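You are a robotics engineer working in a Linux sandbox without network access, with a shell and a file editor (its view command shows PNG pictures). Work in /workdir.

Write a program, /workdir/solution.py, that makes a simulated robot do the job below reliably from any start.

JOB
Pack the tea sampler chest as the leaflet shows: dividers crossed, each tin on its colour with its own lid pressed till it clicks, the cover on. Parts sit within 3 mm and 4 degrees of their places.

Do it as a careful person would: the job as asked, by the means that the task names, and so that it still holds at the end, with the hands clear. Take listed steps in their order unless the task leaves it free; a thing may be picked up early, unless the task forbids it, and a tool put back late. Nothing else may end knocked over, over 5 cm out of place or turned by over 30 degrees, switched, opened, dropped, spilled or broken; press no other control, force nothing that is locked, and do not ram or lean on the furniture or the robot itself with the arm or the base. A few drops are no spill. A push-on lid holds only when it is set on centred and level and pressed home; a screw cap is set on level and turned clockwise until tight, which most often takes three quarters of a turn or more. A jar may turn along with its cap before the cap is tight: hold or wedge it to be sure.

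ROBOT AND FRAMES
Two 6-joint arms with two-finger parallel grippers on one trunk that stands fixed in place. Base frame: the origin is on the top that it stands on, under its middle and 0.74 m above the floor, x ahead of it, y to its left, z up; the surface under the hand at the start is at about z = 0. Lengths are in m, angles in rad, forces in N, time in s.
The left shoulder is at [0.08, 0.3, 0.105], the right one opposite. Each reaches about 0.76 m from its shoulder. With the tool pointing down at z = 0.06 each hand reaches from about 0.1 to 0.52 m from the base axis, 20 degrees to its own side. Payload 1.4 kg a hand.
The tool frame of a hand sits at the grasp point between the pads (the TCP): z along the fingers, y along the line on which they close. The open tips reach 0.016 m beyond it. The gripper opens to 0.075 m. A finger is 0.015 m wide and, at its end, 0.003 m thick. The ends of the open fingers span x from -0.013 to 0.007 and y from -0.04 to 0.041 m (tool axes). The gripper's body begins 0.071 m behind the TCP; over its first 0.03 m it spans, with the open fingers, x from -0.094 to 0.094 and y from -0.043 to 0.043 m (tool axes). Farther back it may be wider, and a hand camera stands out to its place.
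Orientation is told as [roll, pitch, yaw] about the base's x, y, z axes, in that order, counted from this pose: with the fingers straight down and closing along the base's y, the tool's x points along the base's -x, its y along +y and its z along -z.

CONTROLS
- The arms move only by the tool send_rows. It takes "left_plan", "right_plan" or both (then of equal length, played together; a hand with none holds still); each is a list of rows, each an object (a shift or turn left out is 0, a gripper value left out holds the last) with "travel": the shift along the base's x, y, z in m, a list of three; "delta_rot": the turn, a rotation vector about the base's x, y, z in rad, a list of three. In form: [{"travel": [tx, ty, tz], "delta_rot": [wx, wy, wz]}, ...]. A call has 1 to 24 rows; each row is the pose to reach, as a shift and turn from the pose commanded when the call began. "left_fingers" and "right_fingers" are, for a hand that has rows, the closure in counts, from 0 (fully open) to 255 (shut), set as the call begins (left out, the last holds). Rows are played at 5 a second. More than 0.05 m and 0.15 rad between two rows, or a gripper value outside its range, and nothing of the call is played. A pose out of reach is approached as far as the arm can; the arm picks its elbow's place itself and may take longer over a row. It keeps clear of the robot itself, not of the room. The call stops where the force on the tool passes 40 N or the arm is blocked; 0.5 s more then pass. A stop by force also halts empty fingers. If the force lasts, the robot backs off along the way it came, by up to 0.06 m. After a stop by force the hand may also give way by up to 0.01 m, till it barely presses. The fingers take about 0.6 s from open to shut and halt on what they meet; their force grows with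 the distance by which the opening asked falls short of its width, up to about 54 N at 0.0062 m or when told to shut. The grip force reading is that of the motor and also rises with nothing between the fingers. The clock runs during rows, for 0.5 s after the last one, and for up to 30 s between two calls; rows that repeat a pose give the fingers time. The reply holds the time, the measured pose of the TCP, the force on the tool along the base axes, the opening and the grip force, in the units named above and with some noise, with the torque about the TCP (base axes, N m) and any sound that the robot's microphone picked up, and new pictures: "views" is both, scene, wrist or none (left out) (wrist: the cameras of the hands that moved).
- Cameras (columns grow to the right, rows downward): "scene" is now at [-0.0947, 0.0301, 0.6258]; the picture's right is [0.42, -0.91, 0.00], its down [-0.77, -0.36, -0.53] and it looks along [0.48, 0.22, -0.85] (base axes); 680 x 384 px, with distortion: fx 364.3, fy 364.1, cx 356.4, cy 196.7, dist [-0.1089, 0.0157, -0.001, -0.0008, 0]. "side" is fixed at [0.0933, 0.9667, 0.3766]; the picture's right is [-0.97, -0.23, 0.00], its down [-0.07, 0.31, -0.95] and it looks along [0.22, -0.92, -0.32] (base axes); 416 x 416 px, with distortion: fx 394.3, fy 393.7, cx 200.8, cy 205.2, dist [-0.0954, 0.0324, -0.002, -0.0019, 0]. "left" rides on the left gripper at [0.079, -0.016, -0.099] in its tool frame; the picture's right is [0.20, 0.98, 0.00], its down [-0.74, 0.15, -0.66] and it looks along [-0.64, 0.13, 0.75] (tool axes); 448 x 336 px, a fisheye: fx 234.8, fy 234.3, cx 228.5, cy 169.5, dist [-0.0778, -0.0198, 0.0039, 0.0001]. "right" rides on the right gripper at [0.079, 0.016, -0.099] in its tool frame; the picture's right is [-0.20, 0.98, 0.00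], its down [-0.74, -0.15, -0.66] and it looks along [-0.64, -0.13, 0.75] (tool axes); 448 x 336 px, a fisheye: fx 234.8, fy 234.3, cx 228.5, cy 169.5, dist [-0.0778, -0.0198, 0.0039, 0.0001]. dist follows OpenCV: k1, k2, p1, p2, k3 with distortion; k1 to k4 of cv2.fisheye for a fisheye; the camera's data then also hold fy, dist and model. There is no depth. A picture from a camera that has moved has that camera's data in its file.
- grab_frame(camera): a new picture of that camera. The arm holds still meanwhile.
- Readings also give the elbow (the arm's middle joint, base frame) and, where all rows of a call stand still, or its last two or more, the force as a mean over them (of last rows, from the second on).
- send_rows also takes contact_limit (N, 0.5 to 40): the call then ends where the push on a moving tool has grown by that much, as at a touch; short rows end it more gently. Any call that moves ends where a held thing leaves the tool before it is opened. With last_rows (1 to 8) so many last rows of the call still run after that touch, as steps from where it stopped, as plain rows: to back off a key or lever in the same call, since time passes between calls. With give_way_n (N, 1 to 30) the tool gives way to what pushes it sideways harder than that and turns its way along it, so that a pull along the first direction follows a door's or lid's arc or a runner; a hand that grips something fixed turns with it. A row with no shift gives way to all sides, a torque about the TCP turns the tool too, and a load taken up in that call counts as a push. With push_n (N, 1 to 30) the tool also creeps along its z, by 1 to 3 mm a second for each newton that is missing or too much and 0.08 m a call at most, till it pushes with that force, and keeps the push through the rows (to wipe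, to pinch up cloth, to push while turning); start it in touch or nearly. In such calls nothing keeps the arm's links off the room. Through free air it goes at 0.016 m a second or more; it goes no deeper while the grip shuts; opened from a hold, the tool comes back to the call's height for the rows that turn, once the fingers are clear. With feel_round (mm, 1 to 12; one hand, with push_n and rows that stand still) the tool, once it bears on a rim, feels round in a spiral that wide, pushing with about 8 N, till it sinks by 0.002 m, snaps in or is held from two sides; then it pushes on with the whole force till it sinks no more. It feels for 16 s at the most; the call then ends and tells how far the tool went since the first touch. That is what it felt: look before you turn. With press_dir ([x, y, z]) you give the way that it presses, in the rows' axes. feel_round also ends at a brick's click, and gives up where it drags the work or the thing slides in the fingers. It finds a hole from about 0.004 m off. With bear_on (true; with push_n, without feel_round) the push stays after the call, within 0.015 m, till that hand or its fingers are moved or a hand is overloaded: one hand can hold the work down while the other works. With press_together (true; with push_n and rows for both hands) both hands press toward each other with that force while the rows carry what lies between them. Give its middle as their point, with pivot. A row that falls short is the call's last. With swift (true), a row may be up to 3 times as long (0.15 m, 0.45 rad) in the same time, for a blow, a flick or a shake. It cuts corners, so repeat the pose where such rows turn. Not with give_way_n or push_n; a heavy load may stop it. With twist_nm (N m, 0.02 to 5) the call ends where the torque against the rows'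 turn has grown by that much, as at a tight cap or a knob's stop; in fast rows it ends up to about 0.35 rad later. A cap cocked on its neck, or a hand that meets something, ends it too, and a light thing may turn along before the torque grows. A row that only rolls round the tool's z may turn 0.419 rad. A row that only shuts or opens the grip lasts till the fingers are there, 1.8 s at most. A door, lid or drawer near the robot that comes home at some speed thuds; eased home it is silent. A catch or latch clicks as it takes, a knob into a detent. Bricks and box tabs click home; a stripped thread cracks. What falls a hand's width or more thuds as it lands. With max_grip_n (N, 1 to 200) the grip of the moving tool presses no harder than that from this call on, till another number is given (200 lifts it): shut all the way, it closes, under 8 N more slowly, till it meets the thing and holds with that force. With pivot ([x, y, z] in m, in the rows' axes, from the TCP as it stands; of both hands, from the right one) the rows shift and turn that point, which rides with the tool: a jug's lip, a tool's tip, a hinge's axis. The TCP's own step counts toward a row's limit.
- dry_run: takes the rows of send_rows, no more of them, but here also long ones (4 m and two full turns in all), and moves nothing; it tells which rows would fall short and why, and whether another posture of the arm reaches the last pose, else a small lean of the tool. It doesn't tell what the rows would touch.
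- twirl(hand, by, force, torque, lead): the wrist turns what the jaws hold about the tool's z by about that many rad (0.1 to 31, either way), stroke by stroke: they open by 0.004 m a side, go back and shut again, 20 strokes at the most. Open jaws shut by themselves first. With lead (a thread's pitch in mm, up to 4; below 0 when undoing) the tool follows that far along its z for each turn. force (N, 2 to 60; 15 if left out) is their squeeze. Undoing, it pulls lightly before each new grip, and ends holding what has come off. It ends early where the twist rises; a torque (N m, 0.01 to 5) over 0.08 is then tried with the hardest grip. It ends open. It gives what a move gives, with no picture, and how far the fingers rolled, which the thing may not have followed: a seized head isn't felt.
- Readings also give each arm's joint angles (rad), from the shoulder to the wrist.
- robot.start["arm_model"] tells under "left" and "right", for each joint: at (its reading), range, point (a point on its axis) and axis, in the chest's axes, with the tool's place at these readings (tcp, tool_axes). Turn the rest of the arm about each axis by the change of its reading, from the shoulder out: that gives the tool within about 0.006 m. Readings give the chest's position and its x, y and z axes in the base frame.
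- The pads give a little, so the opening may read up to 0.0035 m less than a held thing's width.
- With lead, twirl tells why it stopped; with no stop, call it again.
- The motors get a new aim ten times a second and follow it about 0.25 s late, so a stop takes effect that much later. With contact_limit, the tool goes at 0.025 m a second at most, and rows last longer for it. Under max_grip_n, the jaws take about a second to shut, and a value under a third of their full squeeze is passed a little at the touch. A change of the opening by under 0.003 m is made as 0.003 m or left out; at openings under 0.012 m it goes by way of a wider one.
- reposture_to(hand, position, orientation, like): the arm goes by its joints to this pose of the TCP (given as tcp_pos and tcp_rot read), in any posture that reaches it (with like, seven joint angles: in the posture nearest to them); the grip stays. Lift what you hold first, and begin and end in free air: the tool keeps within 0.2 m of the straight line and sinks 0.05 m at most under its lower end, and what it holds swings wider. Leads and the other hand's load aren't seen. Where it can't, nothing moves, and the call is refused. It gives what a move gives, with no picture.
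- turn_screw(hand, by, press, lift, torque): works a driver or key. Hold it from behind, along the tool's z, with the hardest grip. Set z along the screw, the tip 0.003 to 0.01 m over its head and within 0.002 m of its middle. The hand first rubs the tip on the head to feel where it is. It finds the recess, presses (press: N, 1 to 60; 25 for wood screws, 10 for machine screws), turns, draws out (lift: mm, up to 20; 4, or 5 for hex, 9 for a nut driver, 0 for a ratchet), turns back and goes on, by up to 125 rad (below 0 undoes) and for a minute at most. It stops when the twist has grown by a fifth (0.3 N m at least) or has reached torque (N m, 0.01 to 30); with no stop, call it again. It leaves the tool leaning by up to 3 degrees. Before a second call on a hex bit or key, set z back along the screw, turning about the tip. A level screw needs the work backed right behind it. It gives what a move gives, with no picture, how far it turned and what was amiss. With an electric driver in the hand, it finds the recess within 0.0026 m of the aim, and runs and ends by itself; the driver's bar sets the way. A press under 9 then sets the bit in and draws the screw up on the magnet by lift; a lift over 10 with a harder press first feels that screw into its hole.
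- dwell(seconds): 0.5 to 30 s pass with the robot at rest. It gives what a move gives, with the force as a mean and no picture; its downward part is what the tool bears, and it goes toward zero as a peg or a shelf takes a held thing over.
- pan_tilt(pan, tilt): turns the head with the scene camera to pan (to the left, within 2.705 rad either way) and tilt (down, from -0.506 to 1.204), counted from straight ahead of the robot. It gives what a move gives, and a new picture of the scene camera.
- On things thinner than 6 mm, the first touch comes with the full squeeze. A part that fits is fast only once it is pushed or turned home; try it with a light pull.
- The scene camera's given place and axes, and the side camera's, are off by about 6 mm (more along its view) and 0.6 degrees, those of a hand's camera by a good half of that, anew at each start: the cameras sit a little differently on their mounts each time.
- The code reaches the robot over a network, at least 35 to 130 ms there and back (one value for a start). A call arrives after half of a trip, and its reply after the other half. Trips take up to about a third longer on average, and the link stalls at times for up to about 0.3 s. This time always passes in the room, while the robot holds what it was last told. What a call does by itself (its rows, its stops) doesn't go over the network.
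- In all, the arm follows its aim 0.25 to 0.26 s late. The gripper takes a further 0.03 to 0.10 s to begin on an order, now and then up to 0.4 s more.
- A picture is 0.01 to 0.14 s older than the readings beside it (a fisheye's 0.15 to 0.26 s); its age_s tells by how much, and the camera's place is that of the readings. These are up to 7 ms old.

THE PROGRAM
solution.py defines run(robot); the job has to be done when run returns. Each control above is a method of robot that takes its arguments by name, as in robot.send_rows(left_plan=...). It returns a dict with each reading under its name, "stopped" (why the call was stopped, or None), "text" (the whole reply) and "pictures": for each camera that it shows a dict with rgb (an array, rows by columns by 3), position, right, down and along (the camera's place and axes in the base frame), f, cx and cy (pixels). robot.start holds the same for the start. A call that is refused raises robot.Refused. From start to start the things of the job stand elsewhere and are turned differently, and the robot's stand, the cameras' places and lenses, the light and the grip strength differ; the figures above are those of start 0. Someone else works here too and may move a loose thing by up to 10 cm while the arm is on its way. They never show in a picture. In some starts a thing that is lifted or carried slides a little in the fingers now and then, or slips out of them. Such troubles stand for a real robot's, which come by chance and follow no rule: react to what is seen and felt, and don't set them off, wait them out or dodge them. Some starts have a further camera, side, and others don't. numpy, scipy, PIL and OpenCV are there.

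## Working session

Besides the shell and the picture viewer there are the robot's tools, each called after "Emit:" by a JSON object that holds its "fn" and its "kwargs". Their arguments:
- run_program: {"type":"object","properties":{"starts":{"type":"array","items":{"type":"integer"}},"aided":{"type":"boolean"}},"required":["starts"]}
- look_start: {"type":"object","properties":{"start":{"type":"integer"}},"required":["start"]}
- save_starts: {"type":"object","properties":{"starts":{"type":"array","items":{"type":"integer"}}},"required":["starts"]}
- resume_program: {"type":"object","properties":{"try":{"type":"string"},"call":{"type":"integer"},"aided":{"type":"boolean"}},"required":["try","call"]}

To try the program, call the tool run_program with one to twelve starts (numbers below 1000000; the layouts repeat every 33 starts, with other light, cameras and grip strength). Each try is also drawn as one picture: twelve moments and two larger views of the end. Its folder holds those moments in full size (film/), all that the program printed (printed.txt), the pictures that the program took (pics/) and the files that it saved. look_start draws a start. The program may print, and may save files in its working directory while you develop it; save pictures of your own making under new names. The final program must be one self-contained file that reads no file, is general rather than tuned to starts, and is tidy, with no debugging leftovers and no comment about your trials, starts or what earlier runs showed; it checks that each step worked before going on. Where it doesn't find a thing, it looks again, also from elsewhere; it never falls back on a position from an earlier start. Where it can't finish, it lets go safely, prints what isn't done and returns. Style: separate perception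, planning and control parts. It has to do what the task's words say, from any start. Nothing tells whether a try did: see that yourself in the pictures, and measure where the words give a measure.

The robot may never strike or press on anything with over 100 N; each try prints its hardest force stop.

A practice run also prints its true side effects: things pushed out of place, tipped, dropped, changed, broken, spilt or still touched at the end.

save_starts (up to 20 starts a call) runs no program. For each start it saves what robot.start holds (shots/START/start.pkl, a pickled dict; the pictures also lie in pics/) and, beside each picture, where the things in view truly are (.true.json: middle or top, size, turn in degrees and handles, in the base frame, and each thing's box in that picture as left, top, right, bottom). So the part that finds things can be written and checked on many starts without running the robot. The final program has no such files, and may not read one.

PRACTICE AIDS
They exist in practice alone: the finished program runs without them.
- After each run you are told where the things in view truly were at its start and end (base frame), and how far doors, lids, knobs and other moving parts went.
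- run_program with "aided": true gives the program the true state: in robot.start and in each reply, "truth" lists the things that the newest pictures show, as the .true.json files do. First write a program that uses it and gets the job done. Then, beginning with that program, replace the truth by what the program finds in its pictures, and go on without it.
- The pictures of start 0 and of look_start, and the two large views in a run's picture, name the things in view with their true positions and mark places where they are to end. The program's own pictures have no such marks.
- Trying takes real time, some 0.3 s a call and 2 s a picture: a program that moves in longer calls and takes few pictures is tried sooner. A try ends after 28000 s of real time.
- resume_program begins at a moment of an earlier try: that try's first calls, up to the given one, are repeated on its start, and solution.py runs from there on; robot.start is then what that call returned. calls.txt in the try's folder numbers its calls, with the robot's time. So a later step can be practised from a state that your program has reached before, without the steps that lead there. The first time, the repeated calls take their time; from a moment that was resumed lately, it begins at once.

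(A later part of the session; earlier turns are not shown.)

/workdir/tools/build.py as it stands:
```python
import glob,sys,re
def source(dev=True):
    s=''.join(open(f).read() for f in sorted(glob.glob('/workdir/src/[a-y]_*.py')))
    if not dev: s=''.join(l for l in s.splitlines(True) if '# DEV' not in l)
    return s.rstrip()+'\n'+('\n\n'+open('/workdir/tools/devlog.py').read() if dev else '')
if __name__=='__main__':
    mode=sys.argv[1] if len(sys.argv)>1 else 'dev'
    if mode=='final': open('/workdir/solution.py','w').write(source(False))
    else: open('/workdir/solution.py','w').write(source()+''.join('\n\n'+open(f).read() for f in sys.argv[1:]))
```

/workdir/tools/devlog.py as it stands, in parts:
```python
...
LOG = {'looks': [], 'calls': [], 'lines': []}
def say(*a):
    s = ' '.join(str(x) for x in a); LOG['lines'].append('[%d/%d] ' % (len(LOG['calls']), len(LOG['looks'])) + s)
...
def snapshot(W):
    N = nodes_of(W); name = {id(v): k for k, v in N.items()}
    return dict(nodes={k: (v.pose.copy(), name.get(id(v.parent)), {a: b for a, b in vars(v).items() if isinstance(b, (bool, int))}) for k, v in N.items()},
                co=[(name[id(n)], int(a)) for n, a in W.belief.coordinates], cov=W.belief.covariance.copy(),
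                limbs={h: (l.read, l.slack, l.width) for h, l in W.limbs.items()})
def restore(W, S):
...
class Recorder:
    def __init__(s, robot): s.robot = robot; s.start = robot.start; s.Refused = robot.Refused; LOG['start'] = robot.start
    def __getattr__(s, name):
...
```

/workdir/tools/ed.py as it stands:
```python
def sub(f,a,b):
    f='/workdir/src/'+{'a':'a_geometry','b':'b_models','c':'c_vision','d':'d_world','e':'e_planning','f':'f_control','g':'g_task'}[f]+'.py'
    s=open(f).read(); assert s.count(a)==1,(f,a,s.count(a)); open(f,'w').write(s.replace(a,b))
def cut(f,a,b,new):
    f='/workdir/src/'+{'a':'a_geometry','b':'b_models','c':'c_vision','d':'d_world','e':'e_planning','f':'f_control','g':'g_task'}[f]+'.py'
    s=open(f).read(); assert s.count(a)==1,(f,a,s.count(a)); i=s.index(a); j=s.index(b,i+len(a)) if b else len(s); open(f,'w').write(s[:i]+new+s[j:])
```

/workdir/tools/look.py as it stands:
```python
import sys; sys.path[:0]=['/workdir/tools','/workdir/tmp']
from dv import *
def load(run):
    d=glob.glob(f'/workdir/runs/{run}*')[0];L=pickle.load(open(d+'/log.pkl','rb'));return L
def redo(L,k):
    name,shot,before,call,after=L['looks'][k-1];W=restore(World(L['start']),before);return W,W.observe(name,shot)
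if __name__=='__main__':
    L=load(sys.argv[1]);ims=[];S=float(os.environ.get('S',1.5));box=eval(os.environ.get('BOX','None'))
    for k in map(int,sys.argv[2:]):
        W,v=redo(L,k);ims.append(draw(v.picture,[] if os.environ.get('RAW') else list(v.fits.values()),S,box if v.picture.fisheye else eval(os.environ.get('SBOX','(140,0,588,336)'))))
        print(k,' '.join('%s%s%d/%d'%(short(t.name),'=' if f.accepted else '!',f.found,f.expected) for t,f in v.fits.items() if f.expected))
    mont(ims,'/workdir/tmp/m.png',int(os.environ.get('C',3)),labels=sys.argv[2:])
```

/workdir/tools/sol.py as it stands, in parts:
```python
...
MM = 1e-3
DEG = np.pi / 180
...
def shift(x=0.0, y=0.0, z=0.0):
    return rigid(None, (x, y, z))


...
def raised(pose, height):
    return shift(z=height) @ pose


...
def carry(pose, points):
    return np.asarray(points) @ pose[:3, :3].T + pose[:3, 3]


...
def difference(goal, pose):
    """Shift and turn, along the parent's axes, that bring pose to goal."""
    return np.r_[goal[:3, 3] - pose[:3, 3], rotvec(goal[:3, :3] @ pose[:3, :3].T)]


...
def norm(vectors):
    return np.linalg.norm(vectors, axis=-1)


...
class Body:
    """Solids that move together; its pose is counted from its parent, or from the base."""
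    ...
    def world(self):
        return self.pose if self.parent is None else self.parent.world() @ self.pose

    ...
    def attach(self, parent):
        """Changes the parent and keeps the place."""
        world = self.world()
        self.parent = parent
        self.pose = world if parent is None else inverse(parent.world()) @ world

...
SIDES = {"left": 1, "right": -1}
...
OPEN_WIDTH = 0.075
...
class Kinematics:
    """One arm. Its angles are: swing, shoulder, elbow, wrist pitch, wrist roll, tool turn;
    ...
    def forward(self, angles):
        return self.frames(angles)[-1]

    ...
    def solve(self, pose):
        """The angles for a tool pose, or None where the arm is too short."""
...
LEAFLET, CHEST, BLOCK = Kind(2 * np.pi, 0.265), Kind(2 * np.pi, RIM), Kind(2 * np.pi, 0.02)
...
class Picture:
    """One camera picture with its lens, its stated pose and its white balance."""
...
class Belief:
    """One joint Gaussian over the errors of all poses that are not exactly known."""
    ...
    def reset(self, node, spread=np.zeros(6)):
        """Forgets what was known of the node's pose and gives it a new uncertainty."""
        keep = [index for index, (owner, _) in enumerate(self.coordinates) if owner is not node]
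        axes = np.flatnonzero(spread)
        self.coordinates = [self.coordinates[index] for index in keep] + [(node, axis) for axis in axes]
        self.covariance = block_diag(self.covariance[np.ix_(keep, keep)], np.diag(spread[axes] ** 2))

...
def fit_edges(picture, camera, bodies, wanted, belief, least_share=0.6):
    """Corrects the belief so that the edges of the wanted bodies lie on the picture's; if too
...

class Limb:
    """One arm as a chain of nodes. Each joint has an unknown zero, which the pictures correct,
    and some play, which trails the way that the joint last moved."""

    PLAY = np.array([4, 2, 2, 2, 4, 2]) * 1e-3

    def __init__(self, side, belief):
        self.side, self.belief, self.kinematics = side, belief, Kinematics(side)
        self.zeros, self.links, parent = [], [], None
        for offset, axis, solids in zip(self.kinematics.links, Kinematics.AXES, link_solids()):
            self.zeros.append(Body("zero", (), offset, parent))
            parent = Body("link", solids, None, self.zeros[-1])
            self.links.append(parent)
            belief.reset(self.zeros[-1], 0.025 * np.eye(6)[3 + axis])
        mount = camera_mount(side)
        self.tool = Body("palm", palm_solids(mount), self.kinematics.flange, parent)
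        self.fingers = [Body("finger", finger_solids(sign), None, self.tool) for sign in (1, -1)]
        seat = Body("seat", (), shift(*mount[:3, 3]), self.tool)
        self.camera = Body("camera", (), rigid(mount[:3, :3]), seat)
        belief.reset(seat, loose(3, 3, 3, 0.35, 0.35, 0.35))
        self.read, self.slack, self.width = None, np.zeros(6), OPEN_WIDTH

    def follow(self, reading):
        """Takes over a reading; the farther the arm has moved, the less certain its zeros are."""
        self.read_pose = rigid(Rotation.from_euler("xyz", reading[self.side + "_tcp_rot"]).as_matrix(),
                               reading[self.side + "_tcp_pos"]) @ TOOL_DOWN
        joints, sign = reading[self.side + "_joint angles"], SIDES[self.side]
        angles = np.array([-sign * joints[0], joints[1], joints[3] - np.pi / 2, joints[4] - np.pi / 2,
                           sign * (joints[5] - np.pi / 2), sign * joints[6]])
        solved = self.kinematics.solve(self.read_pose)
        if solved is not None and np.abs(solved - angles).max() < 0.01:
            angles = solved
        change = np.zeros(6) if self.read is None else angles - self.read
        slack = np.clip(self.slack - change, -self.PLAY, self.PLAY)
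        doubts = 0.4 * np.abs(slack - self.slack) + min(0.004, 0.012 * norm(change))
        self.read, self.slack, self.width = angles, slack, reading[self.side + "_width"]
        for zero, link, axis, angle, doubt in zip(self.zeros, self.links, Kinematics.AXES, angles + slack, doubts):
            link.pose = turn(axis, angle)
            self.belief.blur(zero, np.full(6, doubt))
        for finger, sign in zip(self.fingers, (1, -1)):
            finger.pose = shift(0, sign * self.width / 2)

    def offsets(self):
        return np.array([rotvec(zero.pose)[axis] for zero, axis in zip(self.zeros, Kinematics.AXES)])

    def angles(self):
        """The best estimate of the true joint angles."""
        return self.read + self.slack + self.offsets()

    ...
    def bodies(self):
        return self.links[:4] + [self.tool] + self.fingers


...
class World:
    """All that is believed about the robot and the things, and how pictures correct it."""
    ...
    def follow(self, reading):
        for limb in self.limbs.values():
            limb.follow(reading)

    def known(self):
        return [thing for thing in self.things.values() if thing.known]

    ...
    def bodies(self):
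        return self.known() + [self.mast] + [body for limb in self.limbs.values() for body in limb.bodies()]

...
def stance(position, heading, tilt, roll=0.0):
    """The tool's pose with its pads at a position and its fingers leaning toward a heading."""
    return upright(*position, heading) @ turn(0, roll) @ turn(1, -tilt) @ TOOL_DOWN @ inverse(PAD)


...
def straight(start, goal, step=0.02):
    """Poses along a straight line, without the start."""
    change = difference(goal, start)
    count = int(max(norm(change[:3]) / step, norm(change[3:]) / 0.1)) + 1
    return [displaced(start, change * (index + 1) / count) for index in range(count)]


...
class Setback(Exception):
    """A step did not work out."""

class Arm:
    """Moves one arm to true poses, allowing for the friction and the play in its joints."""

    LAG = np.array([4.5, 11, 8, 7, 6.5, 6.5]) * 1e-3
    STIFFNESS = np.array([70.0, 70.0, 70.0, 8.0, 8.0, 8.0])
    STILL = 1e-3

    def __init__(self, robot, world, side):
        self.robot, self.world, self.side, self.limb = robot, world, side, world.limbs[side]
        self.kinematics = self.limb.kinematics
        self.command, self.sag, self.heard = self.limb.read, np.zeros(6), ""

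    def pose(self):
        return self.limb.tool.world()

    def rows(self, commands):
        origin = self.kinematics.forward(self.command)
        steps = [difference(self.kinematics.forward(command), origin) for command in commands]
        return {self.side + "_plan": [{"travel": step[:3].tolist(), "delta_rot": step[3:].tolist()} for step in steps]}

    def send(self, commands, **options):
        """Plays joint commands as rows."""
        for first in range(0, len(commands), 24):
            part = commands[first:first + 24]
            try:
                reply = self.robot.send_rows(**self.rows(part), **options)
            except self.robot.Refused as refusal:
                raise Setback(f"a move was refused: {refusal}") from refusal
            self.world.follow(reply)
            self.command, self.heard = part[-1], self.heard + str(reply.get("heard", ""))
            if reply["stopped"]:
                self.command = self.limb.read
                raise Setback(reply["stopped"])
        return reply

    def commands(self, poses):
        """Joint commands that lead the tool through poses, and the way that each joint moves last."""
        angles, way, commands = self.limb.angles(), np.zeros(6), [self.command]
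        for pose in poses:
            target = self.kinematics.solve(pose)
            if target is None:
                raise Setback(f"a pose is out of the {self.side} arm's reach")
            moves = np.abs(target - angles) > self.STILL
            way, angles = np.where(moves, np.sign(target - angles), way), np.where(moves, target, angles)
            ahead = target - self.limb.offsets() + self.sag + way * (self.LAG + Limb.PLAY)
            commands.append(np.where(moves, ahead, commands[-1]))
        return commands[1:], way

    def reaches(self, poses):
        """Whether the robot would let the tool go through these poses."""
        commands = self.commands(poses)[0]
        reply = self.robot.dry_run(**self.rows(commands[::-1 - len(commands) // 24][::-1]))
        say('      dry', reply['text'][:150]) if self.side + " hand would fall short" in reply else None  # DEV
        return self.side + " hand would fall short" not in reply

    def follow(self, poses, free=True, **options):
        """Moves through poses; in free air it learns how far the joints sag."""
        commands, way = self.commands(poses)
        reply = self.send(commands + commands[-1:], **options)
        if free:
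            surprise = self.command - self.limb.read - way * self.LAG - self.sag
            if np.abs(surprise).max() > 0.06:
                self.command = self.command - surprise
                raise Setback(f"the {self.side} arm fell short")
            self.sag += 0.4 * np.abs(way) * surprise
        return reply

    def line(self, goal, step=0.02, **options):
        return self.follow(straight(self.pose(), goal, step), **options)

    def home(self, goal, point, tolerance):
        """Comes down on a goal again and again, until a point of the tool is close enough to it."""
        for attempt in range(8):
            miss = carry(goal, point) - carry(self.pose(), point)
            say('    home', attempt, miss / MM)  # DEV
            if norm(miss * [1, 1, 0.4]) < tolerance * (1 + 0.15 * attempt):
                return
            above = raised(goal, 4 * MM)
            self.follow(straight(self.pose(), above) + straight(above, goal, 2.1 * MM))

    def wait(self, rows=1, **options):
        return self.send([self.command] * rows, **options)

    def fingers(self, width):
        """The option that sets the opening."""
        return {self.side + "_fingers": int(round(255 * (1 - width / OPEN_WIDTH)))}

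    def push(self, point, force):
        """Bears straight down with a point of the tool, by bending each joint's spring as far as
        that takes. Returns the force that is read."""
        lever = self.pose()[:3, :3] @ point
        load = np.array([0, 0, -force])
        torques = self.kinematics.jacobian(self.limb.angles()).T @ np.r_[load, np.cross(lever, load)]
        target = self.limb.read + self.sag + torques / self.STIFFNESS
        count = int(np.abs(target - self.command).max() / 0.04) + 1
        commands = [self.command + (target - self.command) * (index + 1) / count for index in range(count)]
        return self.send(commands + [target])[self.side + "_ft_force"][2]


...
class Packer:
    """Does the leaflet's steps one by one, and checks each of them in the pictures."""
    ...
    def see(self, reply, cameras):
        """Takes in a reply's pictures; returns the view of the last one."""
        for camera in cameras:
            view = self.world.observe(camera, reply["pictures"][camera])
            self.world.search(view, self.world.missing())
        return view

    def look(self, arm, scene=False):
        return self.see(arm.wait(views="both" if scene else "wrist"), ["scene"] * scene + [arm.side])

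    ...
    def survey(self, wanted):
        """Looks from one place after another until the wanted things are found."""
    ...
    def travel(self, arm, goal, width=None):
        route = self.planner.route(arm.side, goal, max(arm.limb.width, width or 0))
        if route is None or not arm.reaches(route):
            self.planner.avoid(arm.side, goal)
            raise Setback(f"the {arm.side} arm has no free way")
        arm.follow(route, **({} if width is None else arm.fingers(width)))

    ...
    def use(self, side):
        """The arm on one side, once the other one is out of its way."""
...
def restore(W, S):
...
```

```bash
cd /workdir && ls -lt tmp/*.py | head -40; ls runs; cat tmp/e4.py | head -60; cat tmp/g3.py | head -60
```

```text
-rw-r--r-- 1 agent agent  902 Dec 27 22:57 tmp/h1.py
-rw-r--r-- 1 agent agent 2352 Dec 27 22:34 tmp/fitround.py
-rw-r--r-- 1 agent agent 1654 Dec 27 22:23 tmp/x1.py
-rw-r--r-- 1 agent agent 1869 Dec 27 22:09 tmp/p1.py
-rw-r--r-- 1 agent agent  733 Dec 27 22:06 tmp/k2.py
-rw-r--r-- 1 agent agent  645 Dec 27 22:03 tmp/t12.py
-rw-r--r-- 1 agent agent  991 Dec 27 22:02 tmp/t11.py
-rw-r--r-- 1 agent agent  896 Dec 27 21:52 tmp/e4.py
-rw-r--r-- 1 agent agent 1180 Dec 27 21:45 tmp/t10.py
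-rw-r--r-- 1 agent agent  562 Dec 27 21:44 tmp/t9.py
-rw-r--r-- 1 agent agent  681 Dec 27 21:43 tmp/t8.py
-rw-r--r-- 1 agent agent 1618 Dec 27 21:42 tmp/e3.py
-rw-r--r-- 1 agent agent 1863 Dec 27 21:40 tmp/e2.py
-rw-r--r-- 1 agent agent 1239 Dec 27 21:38 tmp/e1.py
-rw-r--r-- 1 agent agent 2103 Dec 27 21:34 tmp/t7.py
-rw-r--r-- 1 agent agent 1595 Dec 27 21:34 tmp/t6.py
-rw-r--r-- 1 agent agent  929 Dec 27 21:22 tmp/t5b.py
-rw-r--r-- 1 agent agent  835 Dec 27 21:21 tmp/t5.py
-rw-r--r-- 1 agent agent 1187 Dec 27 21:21 tmp/t4.py
-rw-r--r-- 1 agent agent 1484 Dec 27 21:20 tmp/t3.py
-rw-r--r-- 1 agent agent 1500 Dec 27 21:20 tmp/t2.py
-rw-r--r-- 1 agent agent  772 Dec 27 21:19 tmp/t1.py
-rw-r--r-- 1 agent agent 1704 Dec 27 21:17 tmp/c1.py
-rw-r--r-- 1 agent agent 1558 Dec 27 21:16 tmp/f1.py
-rw-r--r-- 1 agent agent 1871 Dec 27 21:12 tmp/g3.py
-rw-r--r-- 1 agent agent  569 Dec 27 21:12 tmp/g2.py
-rw-r--r-- 1 agent agent 2293 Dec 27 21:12 tmp/g1.py
-rw-r--r-- 1 agent agent  641 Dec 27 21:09 tmp/k.py
002_start1
004_start16
005_start16
006_start16
007_start30
008_start16
009_start16
010_start16
011_start0
011_start22
011_start24
011_start25
011_start26
011_start3
011_start31
011_start4
011_start7
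011_start8
012_start30
013_start30
014_start1
014_start30
import pickle
def run(robot):
    W=World(robot.start);log=[robot.start]
    cmd={h:W.limbs[h].read_pose for h in SIDES};q={h:W.limbs[h].read for h in SIDES}
    def go(**goals):
        n=12;kw={}
        for h,g in goals.items():
            K=W.limbs[h].kinematics;P=[K.forward(q[h]+(np.array(g)-q[h])*min(k,n)/n) for k in range(1,n+3)]
            kw[h+'_plan']=[{'travel':list(difference(p,cmd[h])[:3]),'delta_rot':list(difference(p,cmd[h])[3:])} for p in P];cmd[h]=P[-1];q[h]=np.array(g)
        r=robot.send_rows(**kw)
        if r['stopped'] or 'short' in r['text'] or 'reach' in r['text']: print(r['text'][:300])
    go(left=[0,-.15,.1,-.45,0,0],right=[0,-.75,.55,-.35,0,0])
    go(left=[1.3,-.15,.1,-.45,0,0])
    log.append(robot.pan_tilt(pan=.1,tilt=.98))
    go(right=[.6,-.3,.25,-.45,0,0])
    log.append(robot.pan_tilt(pan=-.45,tilt=1.1))
    pickle.dump(log,open('log.pkl','wb'))
import sys; sys.path.insert(0,'tools')
from vis import *
C,Ms,g=pickle.load(open('tmp/g1.pkl','rb'))
d=np.arange(-4,20,.1)*1e-3; z=np.arange(46,-4,-.1)*1e-3
D,Z=np.meshgrid(d,z)
acc=np.zeros(D.shape+(3,));n=0
tiles=[]
for c,M in zip(C[:6],Ms[:6]):
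    im=c['rgb'].astype(np.float32);cam=inv(M)[:3,3]
    im=np.log(im+10)
    for ax,half in((0,.0635),(1,.0595)):
        for sg in(-1,1):
            S=[]
            for t in np.r_[np.linspace(-.055,-.008,14),np.linspace(.008,.055,14)]:
                P=np.zeros((D.size,3));P[:,ax]=sg*(half+D.ravel());P[:,1-ax]=t;P[:,2]=Z.ravel()
                u=proj(c,ap(M,P)).astype(np.float32).reshape(D.shape+(2,))
                if u[...,1].min()<0: continue
                S.append(cv2.remap(im,u[...,0],u[...,1],cv2.INTER_CUBIC))
            if len(S)<8: continue
            S=cv2.GaussianBlur(np.median(S,0),(0,0),1.0)
            G=np.sqrt((cv2.Sobel(S,cv2.CV_32F,1,0)**2+cv2.Sobel(S,cv2.CV_32F,0,1)**2).sum(2))
            from scipy.ndimage import maximum_filter
            ang=np.arctan2(cam[2]-.03,sg*cam[ax]-half)
            G=cv2.GaussianBlur(G,(0,0),1.0)
            nx,nz=np.sin(ang),np.cos(ang)
            X,Y=np.meshgrid(np.arange(len(d),dtype=np.float32),np.arange(len(z),dtype=np.float32))
            a=cv2.remap(G,X+np.float32(1.2*nx),Y+np.float32(1.2*nz),1);b=cv2.remap(G,X-np.float32(1.2*nx),Y-np.float32(1.2*nz),1)
            acc+=(np.minimum(G/.15,1)*(G>a)*(G>b)*(G>.03))[...,None]*([1,1,.3] if ax else [.3,1,1])
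I=np.clip(acc*60,0,255).astype('uint8');I=cv2.resize(I,None,fx=2.5,fy=2.5)
I=cv2.copyMakeBorder(I,0,20,30,0,0)
for k in range(-4,20,2): cv2.putText(I,str(k),(30+int((k+4)*25)-4,I.shape[0]-4),0,.4,(0,0,255));I[::6,30+int((k+4)*25)]=(0,0,200)
for k in range(-2,46,2): cv2.putText(I,str(k),(2,int((46-k)*25)+4),0,.4,(0,0,255));I[int((46-k)*25),30::6]=(0,0,200)
cv2.imwrite('tmp/m.png',I)
```

```bash
cd /workdir && cat > tmp/x1.py <<'E'
def _run(robot):
    P=Packer(robot);P.see(robot.start,['scene']);P.survey(P.world.things.values())
    side='left' if P.world.things['chest'].pose[1,3]>-0.02 else 'right'
    arm=P.use(side);c=P.world.things['chest'].pose[:3,3];x,y,_=c-arm.kinematics.base
    P.travel(arm,stance(c+[0,0,.08],np.arctan2(y,x),15*DEG),0.06)
    P.look(arm,True);P.look(arm)
    rec=[]
    for j in range(6):
        c0=arm.command.copy()
        for s in list(range(0,22,3))+list(range(18,-22,-3))+list(range(-18,13,3)):
            r=arm.send([c0+np.eye(6)[j]*s*1e-3],views='wrist')
            rec.append((j,arm.command.copy(),arm.limb.read.copy(),r))
        P.look(arm)
    pickle.dump((side,rec),open('rec.pkl','wb'))
E
python3 tools/build.py tmp/x1.py
```

```text
(no output)
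```

Emit:
{"fn": "run_program", "kwargs": {"starts": [30,1]}}

```text
start 30: the program ran to its end; ended at 178 s after 214 calls; force stops 0; side effects: none; picture: runs/015_start30/film.png
truly, at the start (base frame, m): sampler chest middle [0.31, 0.046, 0.021], turned -88.0 degrees; dark divider middle [0.202, 0.259, 0.025], turned -74.0 degrees; pale divider middle [0.252, 0.273, 0.025], turned -74.0 degrees; red tea tin middle [0.425, -0.125, 0.029], turned -147.0 degrees; yellow tea tin middle [0.292, -0.315, 0.029], turned -3.0 degrees; green tea tin middle [0.505, -0.311, 0.029], turned -154.0 degrees; blue tea tin middle [0.312, -0.113, 0.029], turned -140.0 degrees; chest cover middle [0.424, 0.252, 0.035], turned -86.0 degrees; red tin lid middle [0.207, -0.21, 0.008], turned 150.0 degrees; yellow tin lid middle [0.455, 0.094, 0.008], turned 119.0 degrees; green tin lid middle [0.144, 0.083, 0.008], turned -87.0 degrees; blue tin lid middle [0.092, -0.087, 0.008], turned -158.0 degrees; divider block middle [0.227, 0.266, 0.01], turned -74.0 degrees; leaflet middle [0.637, 0.123, 0.133], turned -96.0 degrees
truly, at the end (base frame, m): sampler chest middle [0.31, 0.046, 0.021], turned -88.0 degrees; dark divider middle [0.202, 0.259, 0.025], turned -74.0 degrees; pale divider middle [0.252, 0.273, 0.025], turned -74.0 degrees; red tea tin middle [0.425, -0.125, 0.029], turned -147.0 degrees; yellow tea tin middle [0.292, -0.315, 0.029], turned -3.0 degrees; green tea tin middle [0.505, -0.311, 0.029], turned -154.0 degrees; blue tea tin middle [0.312, -0.113, 0.029], turned -140.0 degrees; chest cover middle [0.424, 0.252, 0.035], turned -86.0 degrees; red tin lid middle [0.207, -0.21, 0.008], turned 150.0 degrees; yellow tin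 lid middle [0.455, 0.094, 0.008], turned 119.0 degrees; green tin lid middle [0.144, 0.083, 0.008], turned -87.0 degrees; blue tin lid middle [0.092, -0.087, 0.008], turned -158.0 degrees; divider block middle [0.227, 0.266, 0.01], turned -74.0 degrees; leaflet middle [0.637, 0.123, 0.133], turned -96.0 degrees
calls 214 looks 11 cpu 8 t 177.6

start 1: the program ran to its end; ended at 195 s after 214 calls; force stops 0; side effects: none; picture: runs/015_start1/film.png
truly, at the start (base frame, m): sampler chest middle [0.398, 0.083, 0.021], turned -92.0 degrees; dark divider middle [0.198, 0.288, 0.025], turned -70.0 degrees; pale divider middle [0.247, 0.306, 0.025], turned -70.0 degrees; red tea tin middle [0.222, 0.169, 0.029], turned -162.0 degrees; yellow tea tin middle [0.267, -0.217, 0.029], turned 11.0 degrees; green tea tin middle [0.172, -0.029, 0.029], turned -14.0 degrees; blue tea tin middle [0.098, -0.171, 0.029], turned 172.0 degrees; chest cover middle [0.383, 0.311, 0.035], turned -101.0 degrees; red tin lid middle [0.37, -0.112, 0.008], turned -28.0 degrees; yellow tin lid middle [0.357, -0.346, 0.008], turned -55.0 degrees; green tin lid middle [0.402, -0.252, 0.008], turned -137.0 degrees; blue tin lid middle [0.523, -0.133, 0.008], turned -132.0 degrees; divider block middle [0.223, 0.297, 0.01], turned -70.0 degrees; leaflet middle [0.63, 0.161, 0.133], turned -85.0 degrees
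truly, at the end (base frame, m): sampler chest middle [0.398, 0.083, 0.021], turned -92.0 degrees; dark divider middle [0.198, 0.288, 0.025], turned -70.0 degrees; pale divider middle [0.247, 0.306, 0.025], turned -70.0 degrees; red tea tin middle [0.222, 0.169, 0.029], turned -162.0 degrees; yellow tea tin middle [0.267, -0.217, 0.029], turned 11.0 degrees; green tea tin middle [0.172, -0.029, 0.029], turned -14.0 degrees; blue tea tin middle [0.098, -0.171, 0.029], turned 172.0 degrees; chest cover middle [0.383, 0.311, 0.035], turned -101.0 degrees; red tin lid middle [0.37, -0.112, 0.008], turned -28.0 degrees; yellow tin lid middle [0.357, -0.346, 0.008], turned -55.0 degrees; green tin lid middle [0.402, -0.252, 0.008], turned -137.0 degrees; blue tin lid middle [0.523, -0.133, 0.008], turned -132.0 degrees; leaflet middle [0.63, 0.161, 0.133], turned -85.0 degrees; divider block middle [0.223, 0.297, 0.01], turned -70.0 degrees
calls 214 looks 11 cpu 8 t 194.4
```

```bash
cd /workdir && cat > tmp/h2.py <<'E'
import sys; sys.path[:0]=['/workdir/tools','/workdir/tmp']
from look import *
np.set_printoptions(precision=1,suppress=True,linewidth=250)
for run in sys.argv[1:]:
    L=load(run);side,rec=pickle.load(open(f'runs/{run}/rec.pkl','rb'))
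    Limb.PLAY=np.zeros(6)
    for j in range(6):
        W=restore(World(L['start']),L['looks'][-7+j][4]);limb=W.limbs[side];rows=[]
        for jj,c,q,r in rec:
            if jj!=j: continue
            W.follow(r);B=Belief();B.reset(limb.zeros[j],0.01*np.eye(6)[3+Kinematics.AXES[j]])
            pic=Picture(r['pictures'][side]);f=fit_edges(pic,limb.camera,W.bodies(),[t for t in W.known() if t.kind is not LEAFLET],B,0.3)
            rows.append((c[j],q[j],limb.angles()[j]))
        R=np.array(rows)*1e3;R-=R[0,1];R[:,2]-=(R[:,2]-R[:,1]).mean()
        print(run,j);print(' c  ',' '.join('%5.1f'%v for v in R[:,0]));print(' q  ',' '.join('%5.1f'%v for v in R[:,1]));print(' t-q',' '.join('%5.1f'%v for v in R[:,2]-R[:,1]))
E
python3 tmp/h2.py 015_start30 015_start1
```

```text
015_start30 0
 c    -4.2  -1.2   1.8   4.8   7.8  10.8  13.8  16.8  13.8  10.8   7.8   4.8   1.8  -1.2  -4.2  -7.2 -10.2 -13.2 -16.2 -19.2 -22.2 -25.2 -22.2 -19.2 -16.2 -13.2 -10.2  -7.2  -4.2  -1.2   1.8   4.8   7.8
 q     0.0   0.4   5.2   3.5   5.5   6.3   9.3  10.5  10.5   9.3   8.1   5.6   4.0   2.9  -1.7  -1.7  -5.6  -9.2 -13.3 -13.3 -16.7 -22.7 -22.7 -21.9 -18.4 -17.0 -17.6 -16.6 -13.3  -5.5  -4.8  -2.2   0.6
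 t-q   3.3   3.0  -0.5   0.3  -2.1  -3.0  -3.1  -3.1  -3.0  -1.6  -0.6   1.7   2.8   3.7   4.0   3.1   2.0   3.4   3.0   2.0   2.6   2.8   2.7   2.1  -1.9  -2.8  -2.3  -3.4  -3.9  -4.6  -2.3  -2.3  -2.4
015_start30 1
 c     3.3   6.3   9.3  12.3  15.3  18.3  21.3  24.3  21.3  18.3  15.3  12.3   9.3   6.3   3.3   0.3  -2.7  -5.7  -8.7 -11.7 -14.7 -17.7 -14.7 -11.7  -8.7  -5.7  -2.7   0.3   3.3   6.3   9.3  12.3  15.3
 q     0.0  -0.4  -0.4  -0.9   9.0   8.7   8.4  15.2  15.0  16.6  16.8  16.7  16.5  16.7  14.5  13.2   9.9   9.6   6.6   5.3   4.8  -2.0  -9.1  -8.3  -8.1  -8.1  -7.9  -7.6  -7.3  -7.3  -7.1   4.3   4.5
 t-q  -0.3  -0.9  -0.7  -0.8  -0.5  -0.3  -0.3  -0.4  -0.3  -0.1   0.4   0.6   0.3   2.8   0.4   0.2   0.7   0.7   0.3   0.8   0.5   5.3   1.0   0.0   0.1  -0.1  -0.5  -0.4  -1.6  -1.6  -1.3  -2.5  -1.4
015_start30 2
 c    -0.1   2.9   5.9   8.9  11.9  14.9  17.9  20.9  17.9  14.9  11.9   8.9   5.9   2.9  -0.1  -3.1  -6.1  -9.1 -12.1 -15.1 -18.1 -21.1 -18.1 -15.1 -12.1  -9.1  -6.1  -3.1  -0.1   2.9   5.9   8.9  11.9
 q     0.0  -0.8   1.9   0.7   1.1  13.8  13.7  16.0  16.0  15.7  15.7  14.7  10.8  10.4  -1.0  -1.3  -2.9  -3.9  -4.2  -3.7  -5.2 -18.9 -16.5 -16.5 -16.2 -15.6 -15.6 -12.8  -9.8  -7.1  -9.5  -8.7  -4.3
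 t-q  -0.3  -0.1  -0.0  -0.6  -1.4  -0.5  -0.8  -2.4  -0.4  -0.4   0.2   0.2  -0.2  -0.4  -0.3  -0.2  -0.1  -0.1   0.0   0.6   1.2   6.3   0.7   0.9   0.7  -0.5   0.1  -1.3  -1.0   0.1  -0.3   0.3  -0.3
015_start30 3
 c    -3.3  -0.3   2.7   5.7   8.7  11.7  14.7  17.7  14.7  11.7   8.7   5.7   2.7  -0.3  -3.3  -6.3  -9.3 -12.3 -15.3 -18.3 -21.3 -24.3 -21.3 -18.3 -15.3 -12.3  -9.3  -6.3  -3.3  -0.3   2.7   5.7   8.7
 q     0.0  -0.8  -3.0  -0.6   5.5   6.4   6.4  12.3  11.8  11.8   6.7   7.6   7.6   7.6  -6.9  -6.9  -6.8 -10.4 -10.3 -10.3 -15.8 -15.8 -15.4 -15.4 -15.4 -15.8 -15.6 -16.2 -12.1 -12.1 -12.1  -5.5   0.1
 t-q   0.1   0.2  -0.2  -0.7  -3.3  -0.0   0.2  -1.8  -1.5  -1.4  -2.1  -0.5  -0.3  -0.3   4.0   0.6   0.8   4.1   1.3   1.2   1.4   0.4   0.4   0.7   0.1   0.4   0.5   0.2  -0.4   0.9   0.9  -0.6  -5.2
015_start30 4
 c    -1.0   2.0   5.0   8.0  11.0  14.0  17.0  20.0  17.0  14.0  11.0   8.0   5.0   2.0  -1.0  -4.0  -7.0 -10.0 -13.0 -16.0 -19.0 -22.0 -19.0 -16.0 -13.0 -10.0  -7.0  -4.0  -1.0   2.0   5.0   8.0  11.0
 q     0.0  -0.2   1.8   2.1   6.9   6.7   6.7  11.1  11.0  10.9   8.7   8.9   9.1   7.8   7.8  -0.2   1.9   2.1  -3.1  -7.0  -5.8 -10.0 -10.2  -9.9 -10.1 -10.2 -10.0  -6.9  -7.1  -7.0  -0.9  -3.1   8.8
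 t-q  -0.1   0.2  -1.2  -2.3   0.2  -2.8  -2.7  -3.7  -1.6  -2.1  -0.5   0.2   0.8  -0.5  -0.6   5.4   1.2   3.4   5.3   4.2   1.8   2.0   0.6  -0.6   1.0   0.9  -0.8  -0.4  -1.1  -2.7  -5.4  -2.0   3.9
015_start30 5
 c    -1.0   2.0   5.0   8.0  11.0  14.0  17.0  20.0  17.0  14.0  11.0   8.0   5.0   2.0  -1.0  -4.0  -7.0 -10.0 -13.0 -16.0 -19.0 -22.0 -19.0 -16.0 -13.0 -10.0  -7.0  -4.0  -1.0   2.0   5.0   8.0  11.0
 q     0.0   0.0   2.3   1.8   2.7   2.7  10.1  10.1  10.1  13.1  11.1  11.1  11.1   6.6   6.6   3.6   2.2  -1.0  -4.3  -9.7 -13.1 -13.1 -13.1 -12.3 -12.8 -13.7 -12.8 -13.0 -13.0 -10.3  -1.6   1.1   1.1
 t-q  -1.1  -1.0  -1.5  -1.0   0.2   0.1  -0.2   0.1   0.2   0.1  -0.5  -0.5  -0.6   2.5   2.5   1.3  -1.3   0.0  -1.1   2.2   1.8   0.1   0.0  -1.1  -0.6  -0.7   1.0   1.5   1.9  -0.5  -1.6  -1.4  -0.9
015_start1 0
 c    -5.1  -2.1   0.9   3.9   6.9   9.9  12.9  15.9  12.9   9.9   6.9   3.9   0.9  -2.1  -5.1  -8.1 -11.1 -14.1 -17.1 -20.1 -23.1 -26.1 -23.1 -20.1 -17.1 -14.1 -11.1  -8.1  -5.1  -2.1   0.9   3.9   6.9
 q     0.0   1.5   2.4   4.3   4.8   5.4  10.4  13.0  11.8  10.9   8.3   6.9   5.4   3.4   0.7  -4.1  -5.8 -10.0 -13.3 -16.3 -17.2 -20.5 -19.5 -17.5 -16.8 -15.1 -14.0 -11.4  -8.4  -4.6  -0.8   2.2   4.9
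 t-q   2.3   1.2   0.1  -1.6  -2.8  -2.7  -3.7  -4.7  -2.5  -1.7   0.8   2.1   1.9   3.7   3.2   2.8   2.5   2.6   3.8   4.6   3.6   3.8   2.6   0.8  -0.8  -1.8  -2.6  -2.0  -2.2  -3.3  -3.5  -3.3  -3.1
015_start1 1
 c     2.1   5.1   8.1  11.1  14.1  17.1  20.1  23.1  20.1  17.1  14.1  11.1   8.1   5.1   2.1  -0.9  -3.9  -6.9  -9.9 -12.9 -15.9 -18.9 -15.9 -12.9  -9.9  -6.9  -3.9  -0.9   2.1   5.1   8.1  11.1  14.1
 q     0.0   0.1   3.3   3.4   2.8   3.2   3.1   6.2   5.8   8.3   7.9   8.4   8.1   9.1   7.4   8.2   7.7   4.8   4.2   3.4  -3.7  -7.1  -6.6  -6.9  -6.9  -7.3  -7.1  -6.9  -0.8  -1.4   0.3   0.2  -0.2
 t-q  -0.4  -0.7  -4.3  -1.4  -0.9  -0.5  -0.4  -1.4  -0.9  -2.0  -0.5   0.6   0.0  -1.0   0.2   0.8   0.5   1.9   1.0  -0.2   6.1   2.2   1.1   0.4   0.5   0.1   0.1  -0.1  -0.6   1.3  -1.5  -0.5   0.2
015_start1 2
 c     1.6   4.6   7.6  10.6  13.6  16.6  19.6  22.6  19.6  16.6  13.6  10.6   7.6   4.6   1.6  -1.4  -4.4  -7.4 -10.4 -13.4 -16.4 -19.4 -16.4 -13.4 -10.4  -7.4  -4.4  -1.4   1.6   4.6   7.6  10.6  13.6
 q     0.0   2.5   2.0   8.2  14.4  16.2  21.0  22.4  22.7  21.1  17.1  14.8   8.9   8.1   8.1   9.0   6.1   4.8   4.5  -8.2 -10.7 -14.7 -14.7 -12.2  -9.6 -11.1 -11.1  -8.8  -5.8  -4.0   2.9  20.1  19.4
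 t-q  -0.8  -1.3  -0.3  -0.4  -3.1  -0.4  -0.2  -0.0  -0.1  -0.9   0.6  -0.1   2.9  -0.2   0.5   0.6   0.0   2.3  -0.1   0.3  -0.2   0.8   0.1   0.7   0.7   0.2   0.0  -1.2  -0.2   0.3  -0.1  -0.3  -0.1
015_start1 3
 c     6.4   9.4  12.4  15.4  18.4  21.4  24.4  27.4  24.4  21.4  18.4  15.4  12.4   9.4   6.4   3.4   0.4  -2.6  -5.6  -8.6 -11.6 -14.6 -11.6  -8.6  -5.6  -2.6   0.4   3.4   6.4   9.4  12.4  15.4  18.4
 q     0.0  -0.2  13.2  13.4  13.7  13.3  23.0  23.4  23.2  23.2  25.7  19.6  19.2  18.9   7.6   7.5   7.2   7.0   0.8   0.5   0.5 -18.4 -18.1 -13.4  -8.7  -7.0  -6.6  -7.9   2.6   2.6   3.4  15.2  15.7
 t-q  -0.2  -0.5  -1.6  -0.3   0.3   0.1  -0.3   0.5   0.8  -0.2   4.7   5.9   0.0  -0.1   5.6  -0.1  -0.5  -0.9  -0.6  -0.1  -0.1  -0.1   0.1  -0.4  -5.2  -0.3   0.1  -1.6  -1.7   1.1   1.7  -6.0  -0.2
015_start1 4
 c     1.2   4.2   7.2  10.2  13.2  16.2  19.2  22.2  19.2  16.2  13.2  10.2   7.2   4.2   1.2  -1.8  -4.8  -7.8 -10.8 -13.8 -16.8 -19.8 -16.8 -13.8 -10.8  -7.8  -4.8  -1.8   1.2   4.2   7.2  10.2  13.2
 q     0.0   0.3   0.3   0.3   7.1   7.0  13.2  13.2  13.2  13.4  11.1  11.4  11.4   4.2   4.4   4.0   4.3  -0.5  -0.8  -6.9 -11.9 -11.9 -11.9 -11.9  -9.9  -9.8  -9.9  -2.6  -5.1  -5.0   2.2   2.1   2.2
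 t-q  -0.0  -1.1  -0.3  -0.3  -0.9  -1.0  -5.7  -1.3  -1.3   0.3   0.0   1.8   1.8  -0.1   1.2   1.5   3.3   1.8   3.0   3.1   4.3   0.8   0.7   0.7   1.1  -0.5  -1.5  -4.6  -1.3  -0.8  -1.3  -2.2  -1.3
015_start1 5
 c     1.2   4.2   7.2  10.2  13.2  16.2  19.2  22.2  19.2  16.2  13.2  10.2   7.2   4.2   1.2  -1.8  -4.8  -7.8 -10.8 -13.8 -16.8 -19.8 -16.8 -13.8 -10.8  -7.8  -4.8  -1.8   1.2   4.2   7.2  10.2  13.2
 q     0.0   0.0   4.8   7.2   7.9  10.0  13.2  13.8  13.8  13.8  14.1  14.1   8.1   9.2   9.2   1.8   2.5   0.1  -4.6  -4.6  -9.2 -14.9 -15.5 -14.1 -14.1 -12.0 -11.7  -9.2  -4.3  -1.9   1.3   3.4   6.8
 t-q -10.8  -7.8  -3.0  -1.2  -3.8  -2.5  -2.1  -2.4  -2.2  -2.1  -4.4  -4.4  -1.6   0.5   0.8   4.8   2.0   1.9   2.7   2.4   5.2   0.3   6.5   7.3   7.1   7.4   4.6   2.0  -1.4  -2.9  -2.3   1.2  -1.9
```

```bash
cd /workdir/tools && python3 - <<'E'
from ed import *
cut('d','class Limb:','    def __init__','''class Limb:
    """One arm as a chain of nodes. Each joint has an unknown zero, which the pictures correct,
    and those that bear no weight have some play, which is taken up as the motor pulls."""

    PLAY, TAKE_UP = np.array([3.3, 0, 0, 0, 2.5, 2]) * 1e-3, np.array([3, 1, 1, 1, 9, 9]) * 1e-3

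''')
sub('d','''        self.read, self.slack, self.width = None, np.zeros(6), OPEN_WIDTH
''','''        self.read, self.command, self.slack, self.width = None, None, np.zeros(6), OPEN_WIDTH
''')
cut('d','        change = np.zeros(6) if','        self.read, self.slack, self.width = angles','''        if self.read is None:
            self.read = self.command = angles
        slack = -self.PLAY * np.tanh((self.command - angles) / self.TAKE_UP)
        doubts = 0.25 * np.abs(slack - self.slack) + min(0.004, 0.012 * norm(angles - self.read))
''')
cut('f','class Arm:','    def reaches','''class Arm:
    """Moves one arm to true poses, allowing for the friction and the play in its joints."""

    LAG = np.array([5, 11, 8, 7, 6.5, 6]) * 1e-3
    STILL = np.array([1.3, 1, 1, 1, 4, 4]) * 1e-3
    LEARNING = np.array([0.15, 0.4, 0.4, 0.4, 0.25, 0.25])
    STIFFNESS = np.array([70.0, 70.0, 70.0, 8.0, 8.0, 8.0])

    def __init__(self, robot, world, side):
        self.robot, self.world, self.side, self.limb = robot, world, side, world.limbs[side]
        self.kinematics, self.sag, self.heard = self.limb.kinematics, np.zeros(6), ""

    def pose(self):
        return self.limb.tool.world()

    def relaxed(self):
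        """The command under which no joint strains against its friction."""
        return self.limb.read + self.limb.slack + self.sag

    def rows(self, commands):
        origin = self.kinematics.forward(self.limb.command)
        steps = [difference(self.kinematics.forward(command), origin) for command in commands]
        return {self.side + "_plan": [{"travel": step[:3].tolist(), "delta_rot": step[3:].tolist()} for step in steps]}

    def send(self, commands, **options):
        """Plays joint commands as rows."""
        for first in range(0, len(commands), 24):
            part = commands[first:first + 24]
            try:
                reply = self.robot.send_rows(**self.rows(part), **options)
            except self.robot.Refused as refusal:
                raise Setback(f"a move was refused: {refusal}") from refusal
            self.limb.command, self.heard = part[-1], self.heard + str(reply.get("heard", ""))
            self.world.follow(reply)
            if reply["stopped"]:
                self.limb.command = self.limb.read
                raise Setback(reply["stopped"])
        return reply

    def commands(self, poses):
        """Joint commands that lead the tool through poses, and the way that each joint moves last."""
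        angles, way, commands = self.limb.angles(), np.zeros(6), [self.relaxed()]
        for pose in poses:
            target = self.kinematics.solve(pose)
            if target is None:
                raise Setback(f"a pose is out of the {self.side} arm's reach")
            moves = np.abs(target - angles) > self.STILL
            way, angles = np.where(moves, np.sign(target - angles), way), np.where(moves, target, angles)
            ahead = target - self.limb.offsets() + self.sag + way * (self.LAG + Limb.PLAY)
            commands.append(np.where(moves, ahead, commands[-1]))
        return commands[1:], way

''')
cut('f','    def follow(self, poses','    def fingers','''    def follow(self, poses, free=True, **options):
        """Moves through poses; in free air it learns how far the joints sag."""
        commands, way = self.commands(poses)
        reply = self.send(commands + commands[-1:], **options)
        if free:
            surprise = self.limb.command - self.limb.read - way * self.LAG - self.sag
            if np.abs(surprise).max() > 0.06:
                self.limb.command = self.limb.command - surprise
                raise Setback(f"the {self.side} arm fell short")
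            self.sag += self.LEARNING * np.abs(way) * surprise
        return reply

    def line(self, goal, step=0.02, **options):
        return self.follow(straight(self.pose(), goal, step), **options)

    def eased(self, goal, point):
        """The goal, turned about a point of the tool so that the last two joints may stay as they are."""
        angles, target = self.limb.angles(), self.kinematics.solve(goal)
        if target is None:
            return goal
        target[4:] = np.where(np.abs(target - angles) < 0.008, angles, target)[4:]
        pose = self.kinematics.forward(target)
        return shift(*(carry(goal, point) - carry(pose, point))) @ pose

    def home(self, goal, point, tolerance):
        """Comes down on a goal again and again, until a point of the tool is close enough to it."""
        for attempt in range(12):
            miss = carry(goal, point) - carry(self.pose(), point)
            say('    home', attempt, miss / MM)  # DEV
            if norm(miss * [1, 1, 0.3]) < tolerance * (1 + 0.1 * attempt):
                return
            low = self.eased(goal, point)
            above = raised(low, 4 * MM)
            self.follow(straight(self.pose(), above) + straight(above, low, 2.1 * MM))

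    def wait(self, rows=1, **options):
        return self.send([self.relaxed()] * rows, **options)

''')
sub('f','''        count = int(np.abs(target - self.command).max() / 0.04) + 1
        commands = [self.command + (target - self.command) * (index + 1) / count for index in range(count)]
        return self.send(commands + [target])[self.side + "_ft_force"][2]''','''        count = int(np.abs(target - self.limb.command).max() / 0.04) + 2
        return self.send([*np.linspace(self.limb.command, target, count)[1:], target])[self.side + "_ft_force"][2]''')
E
cd .. && sed -i 's/limbs={h: (l.read, l.slack, l.width) for/limbs={h: (l.read, l.slack, l.width, l.command) for/; s/l.read, l.slack, l.width = S\[.limbs.\]\[h\]/l.read, l.slack, l.width, l.command = (S["limbs"][h] + (S["limbs"][h][0],))[:4]/' tools/devlog.py
cat > tmp/x1.py <<'E'
def _run(robot):
    P=Packer(robot);P.see(robot.start,['scene']);P.survey(P.world.things.values())
    g=np.random.default_rng(1)
    for side in SIDES:
        arm=P.use(side);c=P.world.things['chest'].pose[:3,3];x,y,_=c-arm.kinematics.base
        if np.hypot(x,y)>.5: continue
        G=stance(c+[0,0,.08],np.arctan2(y,x),20*DEG)
        P.travel(arm,G,0.06)
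        P.look(arm,True);P.look(arm)
        pt=np.array([0,0,.03])
        for k in range(14):
            goal=P.world.things['chest'].pose[:3,3]-c; goal=shift(*(goal+g.normal(size=3)*1.5*MM))@G
            ch=Body('g',(),goal);ch.attach(P.world.things['chest'])
            n=len(LOG['calls']);arm.home(ch.world(),pt,.5*MM);n=len(LOG['calls'])-n
            e=lambda:(carry(arm.pose(),pt)-carry(ch.world(),pt))/MM
            a=e();P.look(arm);b=e();arm.line(raised(arm.pose(),-.012),4*MM,free=False);d=e();P.look(arm)
            say('R',side,n,a,b,d,e())
            arm.line(raised(arm.pose(),.012))
E
python3 tools/build.py tmp/x1.py
```

```text
(no output)
```

Emit:
{"fn": "run_program", "kwargs": {"starts": [30]}}

```text
start 30: the program ran to its end; ended at 333 s after 260 calls; force stops 0; side effects: none; picture: runs/016_start30/film.png
truly, at the start (base frame, m): sampler chest middle [0.31, 0.046, 0.021], turned -88.0 degrees; dark divider middle [0.202, 0.259, 0.025], turned -74.0 degrees; pale divider middle [0.252, 0.273, 0.025], turned -74.0 degrees; red tea tin middle [0.425, -0.125, 0.029], turned -147.0 degrees; yellow tea tin middle [0.292, -0.315, 0.029], turned -3.0 degrees; green tea tin middle [0.505, -0.311, 0.029], turned -154.0 degrees; blue tea tin middle [0.312, -0.113, 0.029], turned -140.0 degrees; chest cover middle [0.424, 0.252, 0.035], turned -86.0 degrees; red tin lid middle [0.207, -0.21, 0.008], turned 150.0 degrees; yellow tin lid middle [0.455, 0.094, 0.008], turned 119.0 degrees; green tin lid middle [0.144, 0.083, 0.008], turned -87.0 degrees; blue tin lid middle [0.092, -0.087, 0.008], turned -158.0 degrees; divider block middle [0.227, 0.266, 0.01], turned -74.0 degrees; leaflet middle [0.637, 0.123, 0.133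], turned -96.0 degrees
truly, at the end (base frame, m): sampler chest middle [0.31, 0.046, 0.021], turned -88.0 degrees; dark divider middle [0.202, 0.259, 0.025], turned -74.0 degrees; pale divider middle [0.252, 0.273, 0.025], turned -74.0 degrees; red tea tin middle [0.425, -0.125, 0.029], turned -147.0 degrees; yellow tea tin middle [0.292, -0.315, 0.029], turned -3.0 degrees; green tea tin middle [0.505, -0.311, 0.029], turned -154.0 degrees; blue tea tin middle [0.312, -0.113, 0.029], turned -140.0 degrees; chest cover middle [0.457, 0.312, 0.035], turned -86.0 degrees; red tin lid middle [0.207, -0.21, 0.008], turned 150.0 degrees; yellow tin lid middle [0.455, 0.094, 0.008], turned 119.0 degrees; green tin lid middle [0.144, 0.083, 0.008], turned -87.0 degrees; blue tin lid middle [0.092, -0.087, 0.008], turned -158.0 degrees; divider block middle [0.227, 0.266, 0.01], turned -74.0 degrees; leaflet middle [0.637, 0.123, 0.133], turned -96.0 degrees
calls 260 looks 64 cpu 21 t 333.5
```

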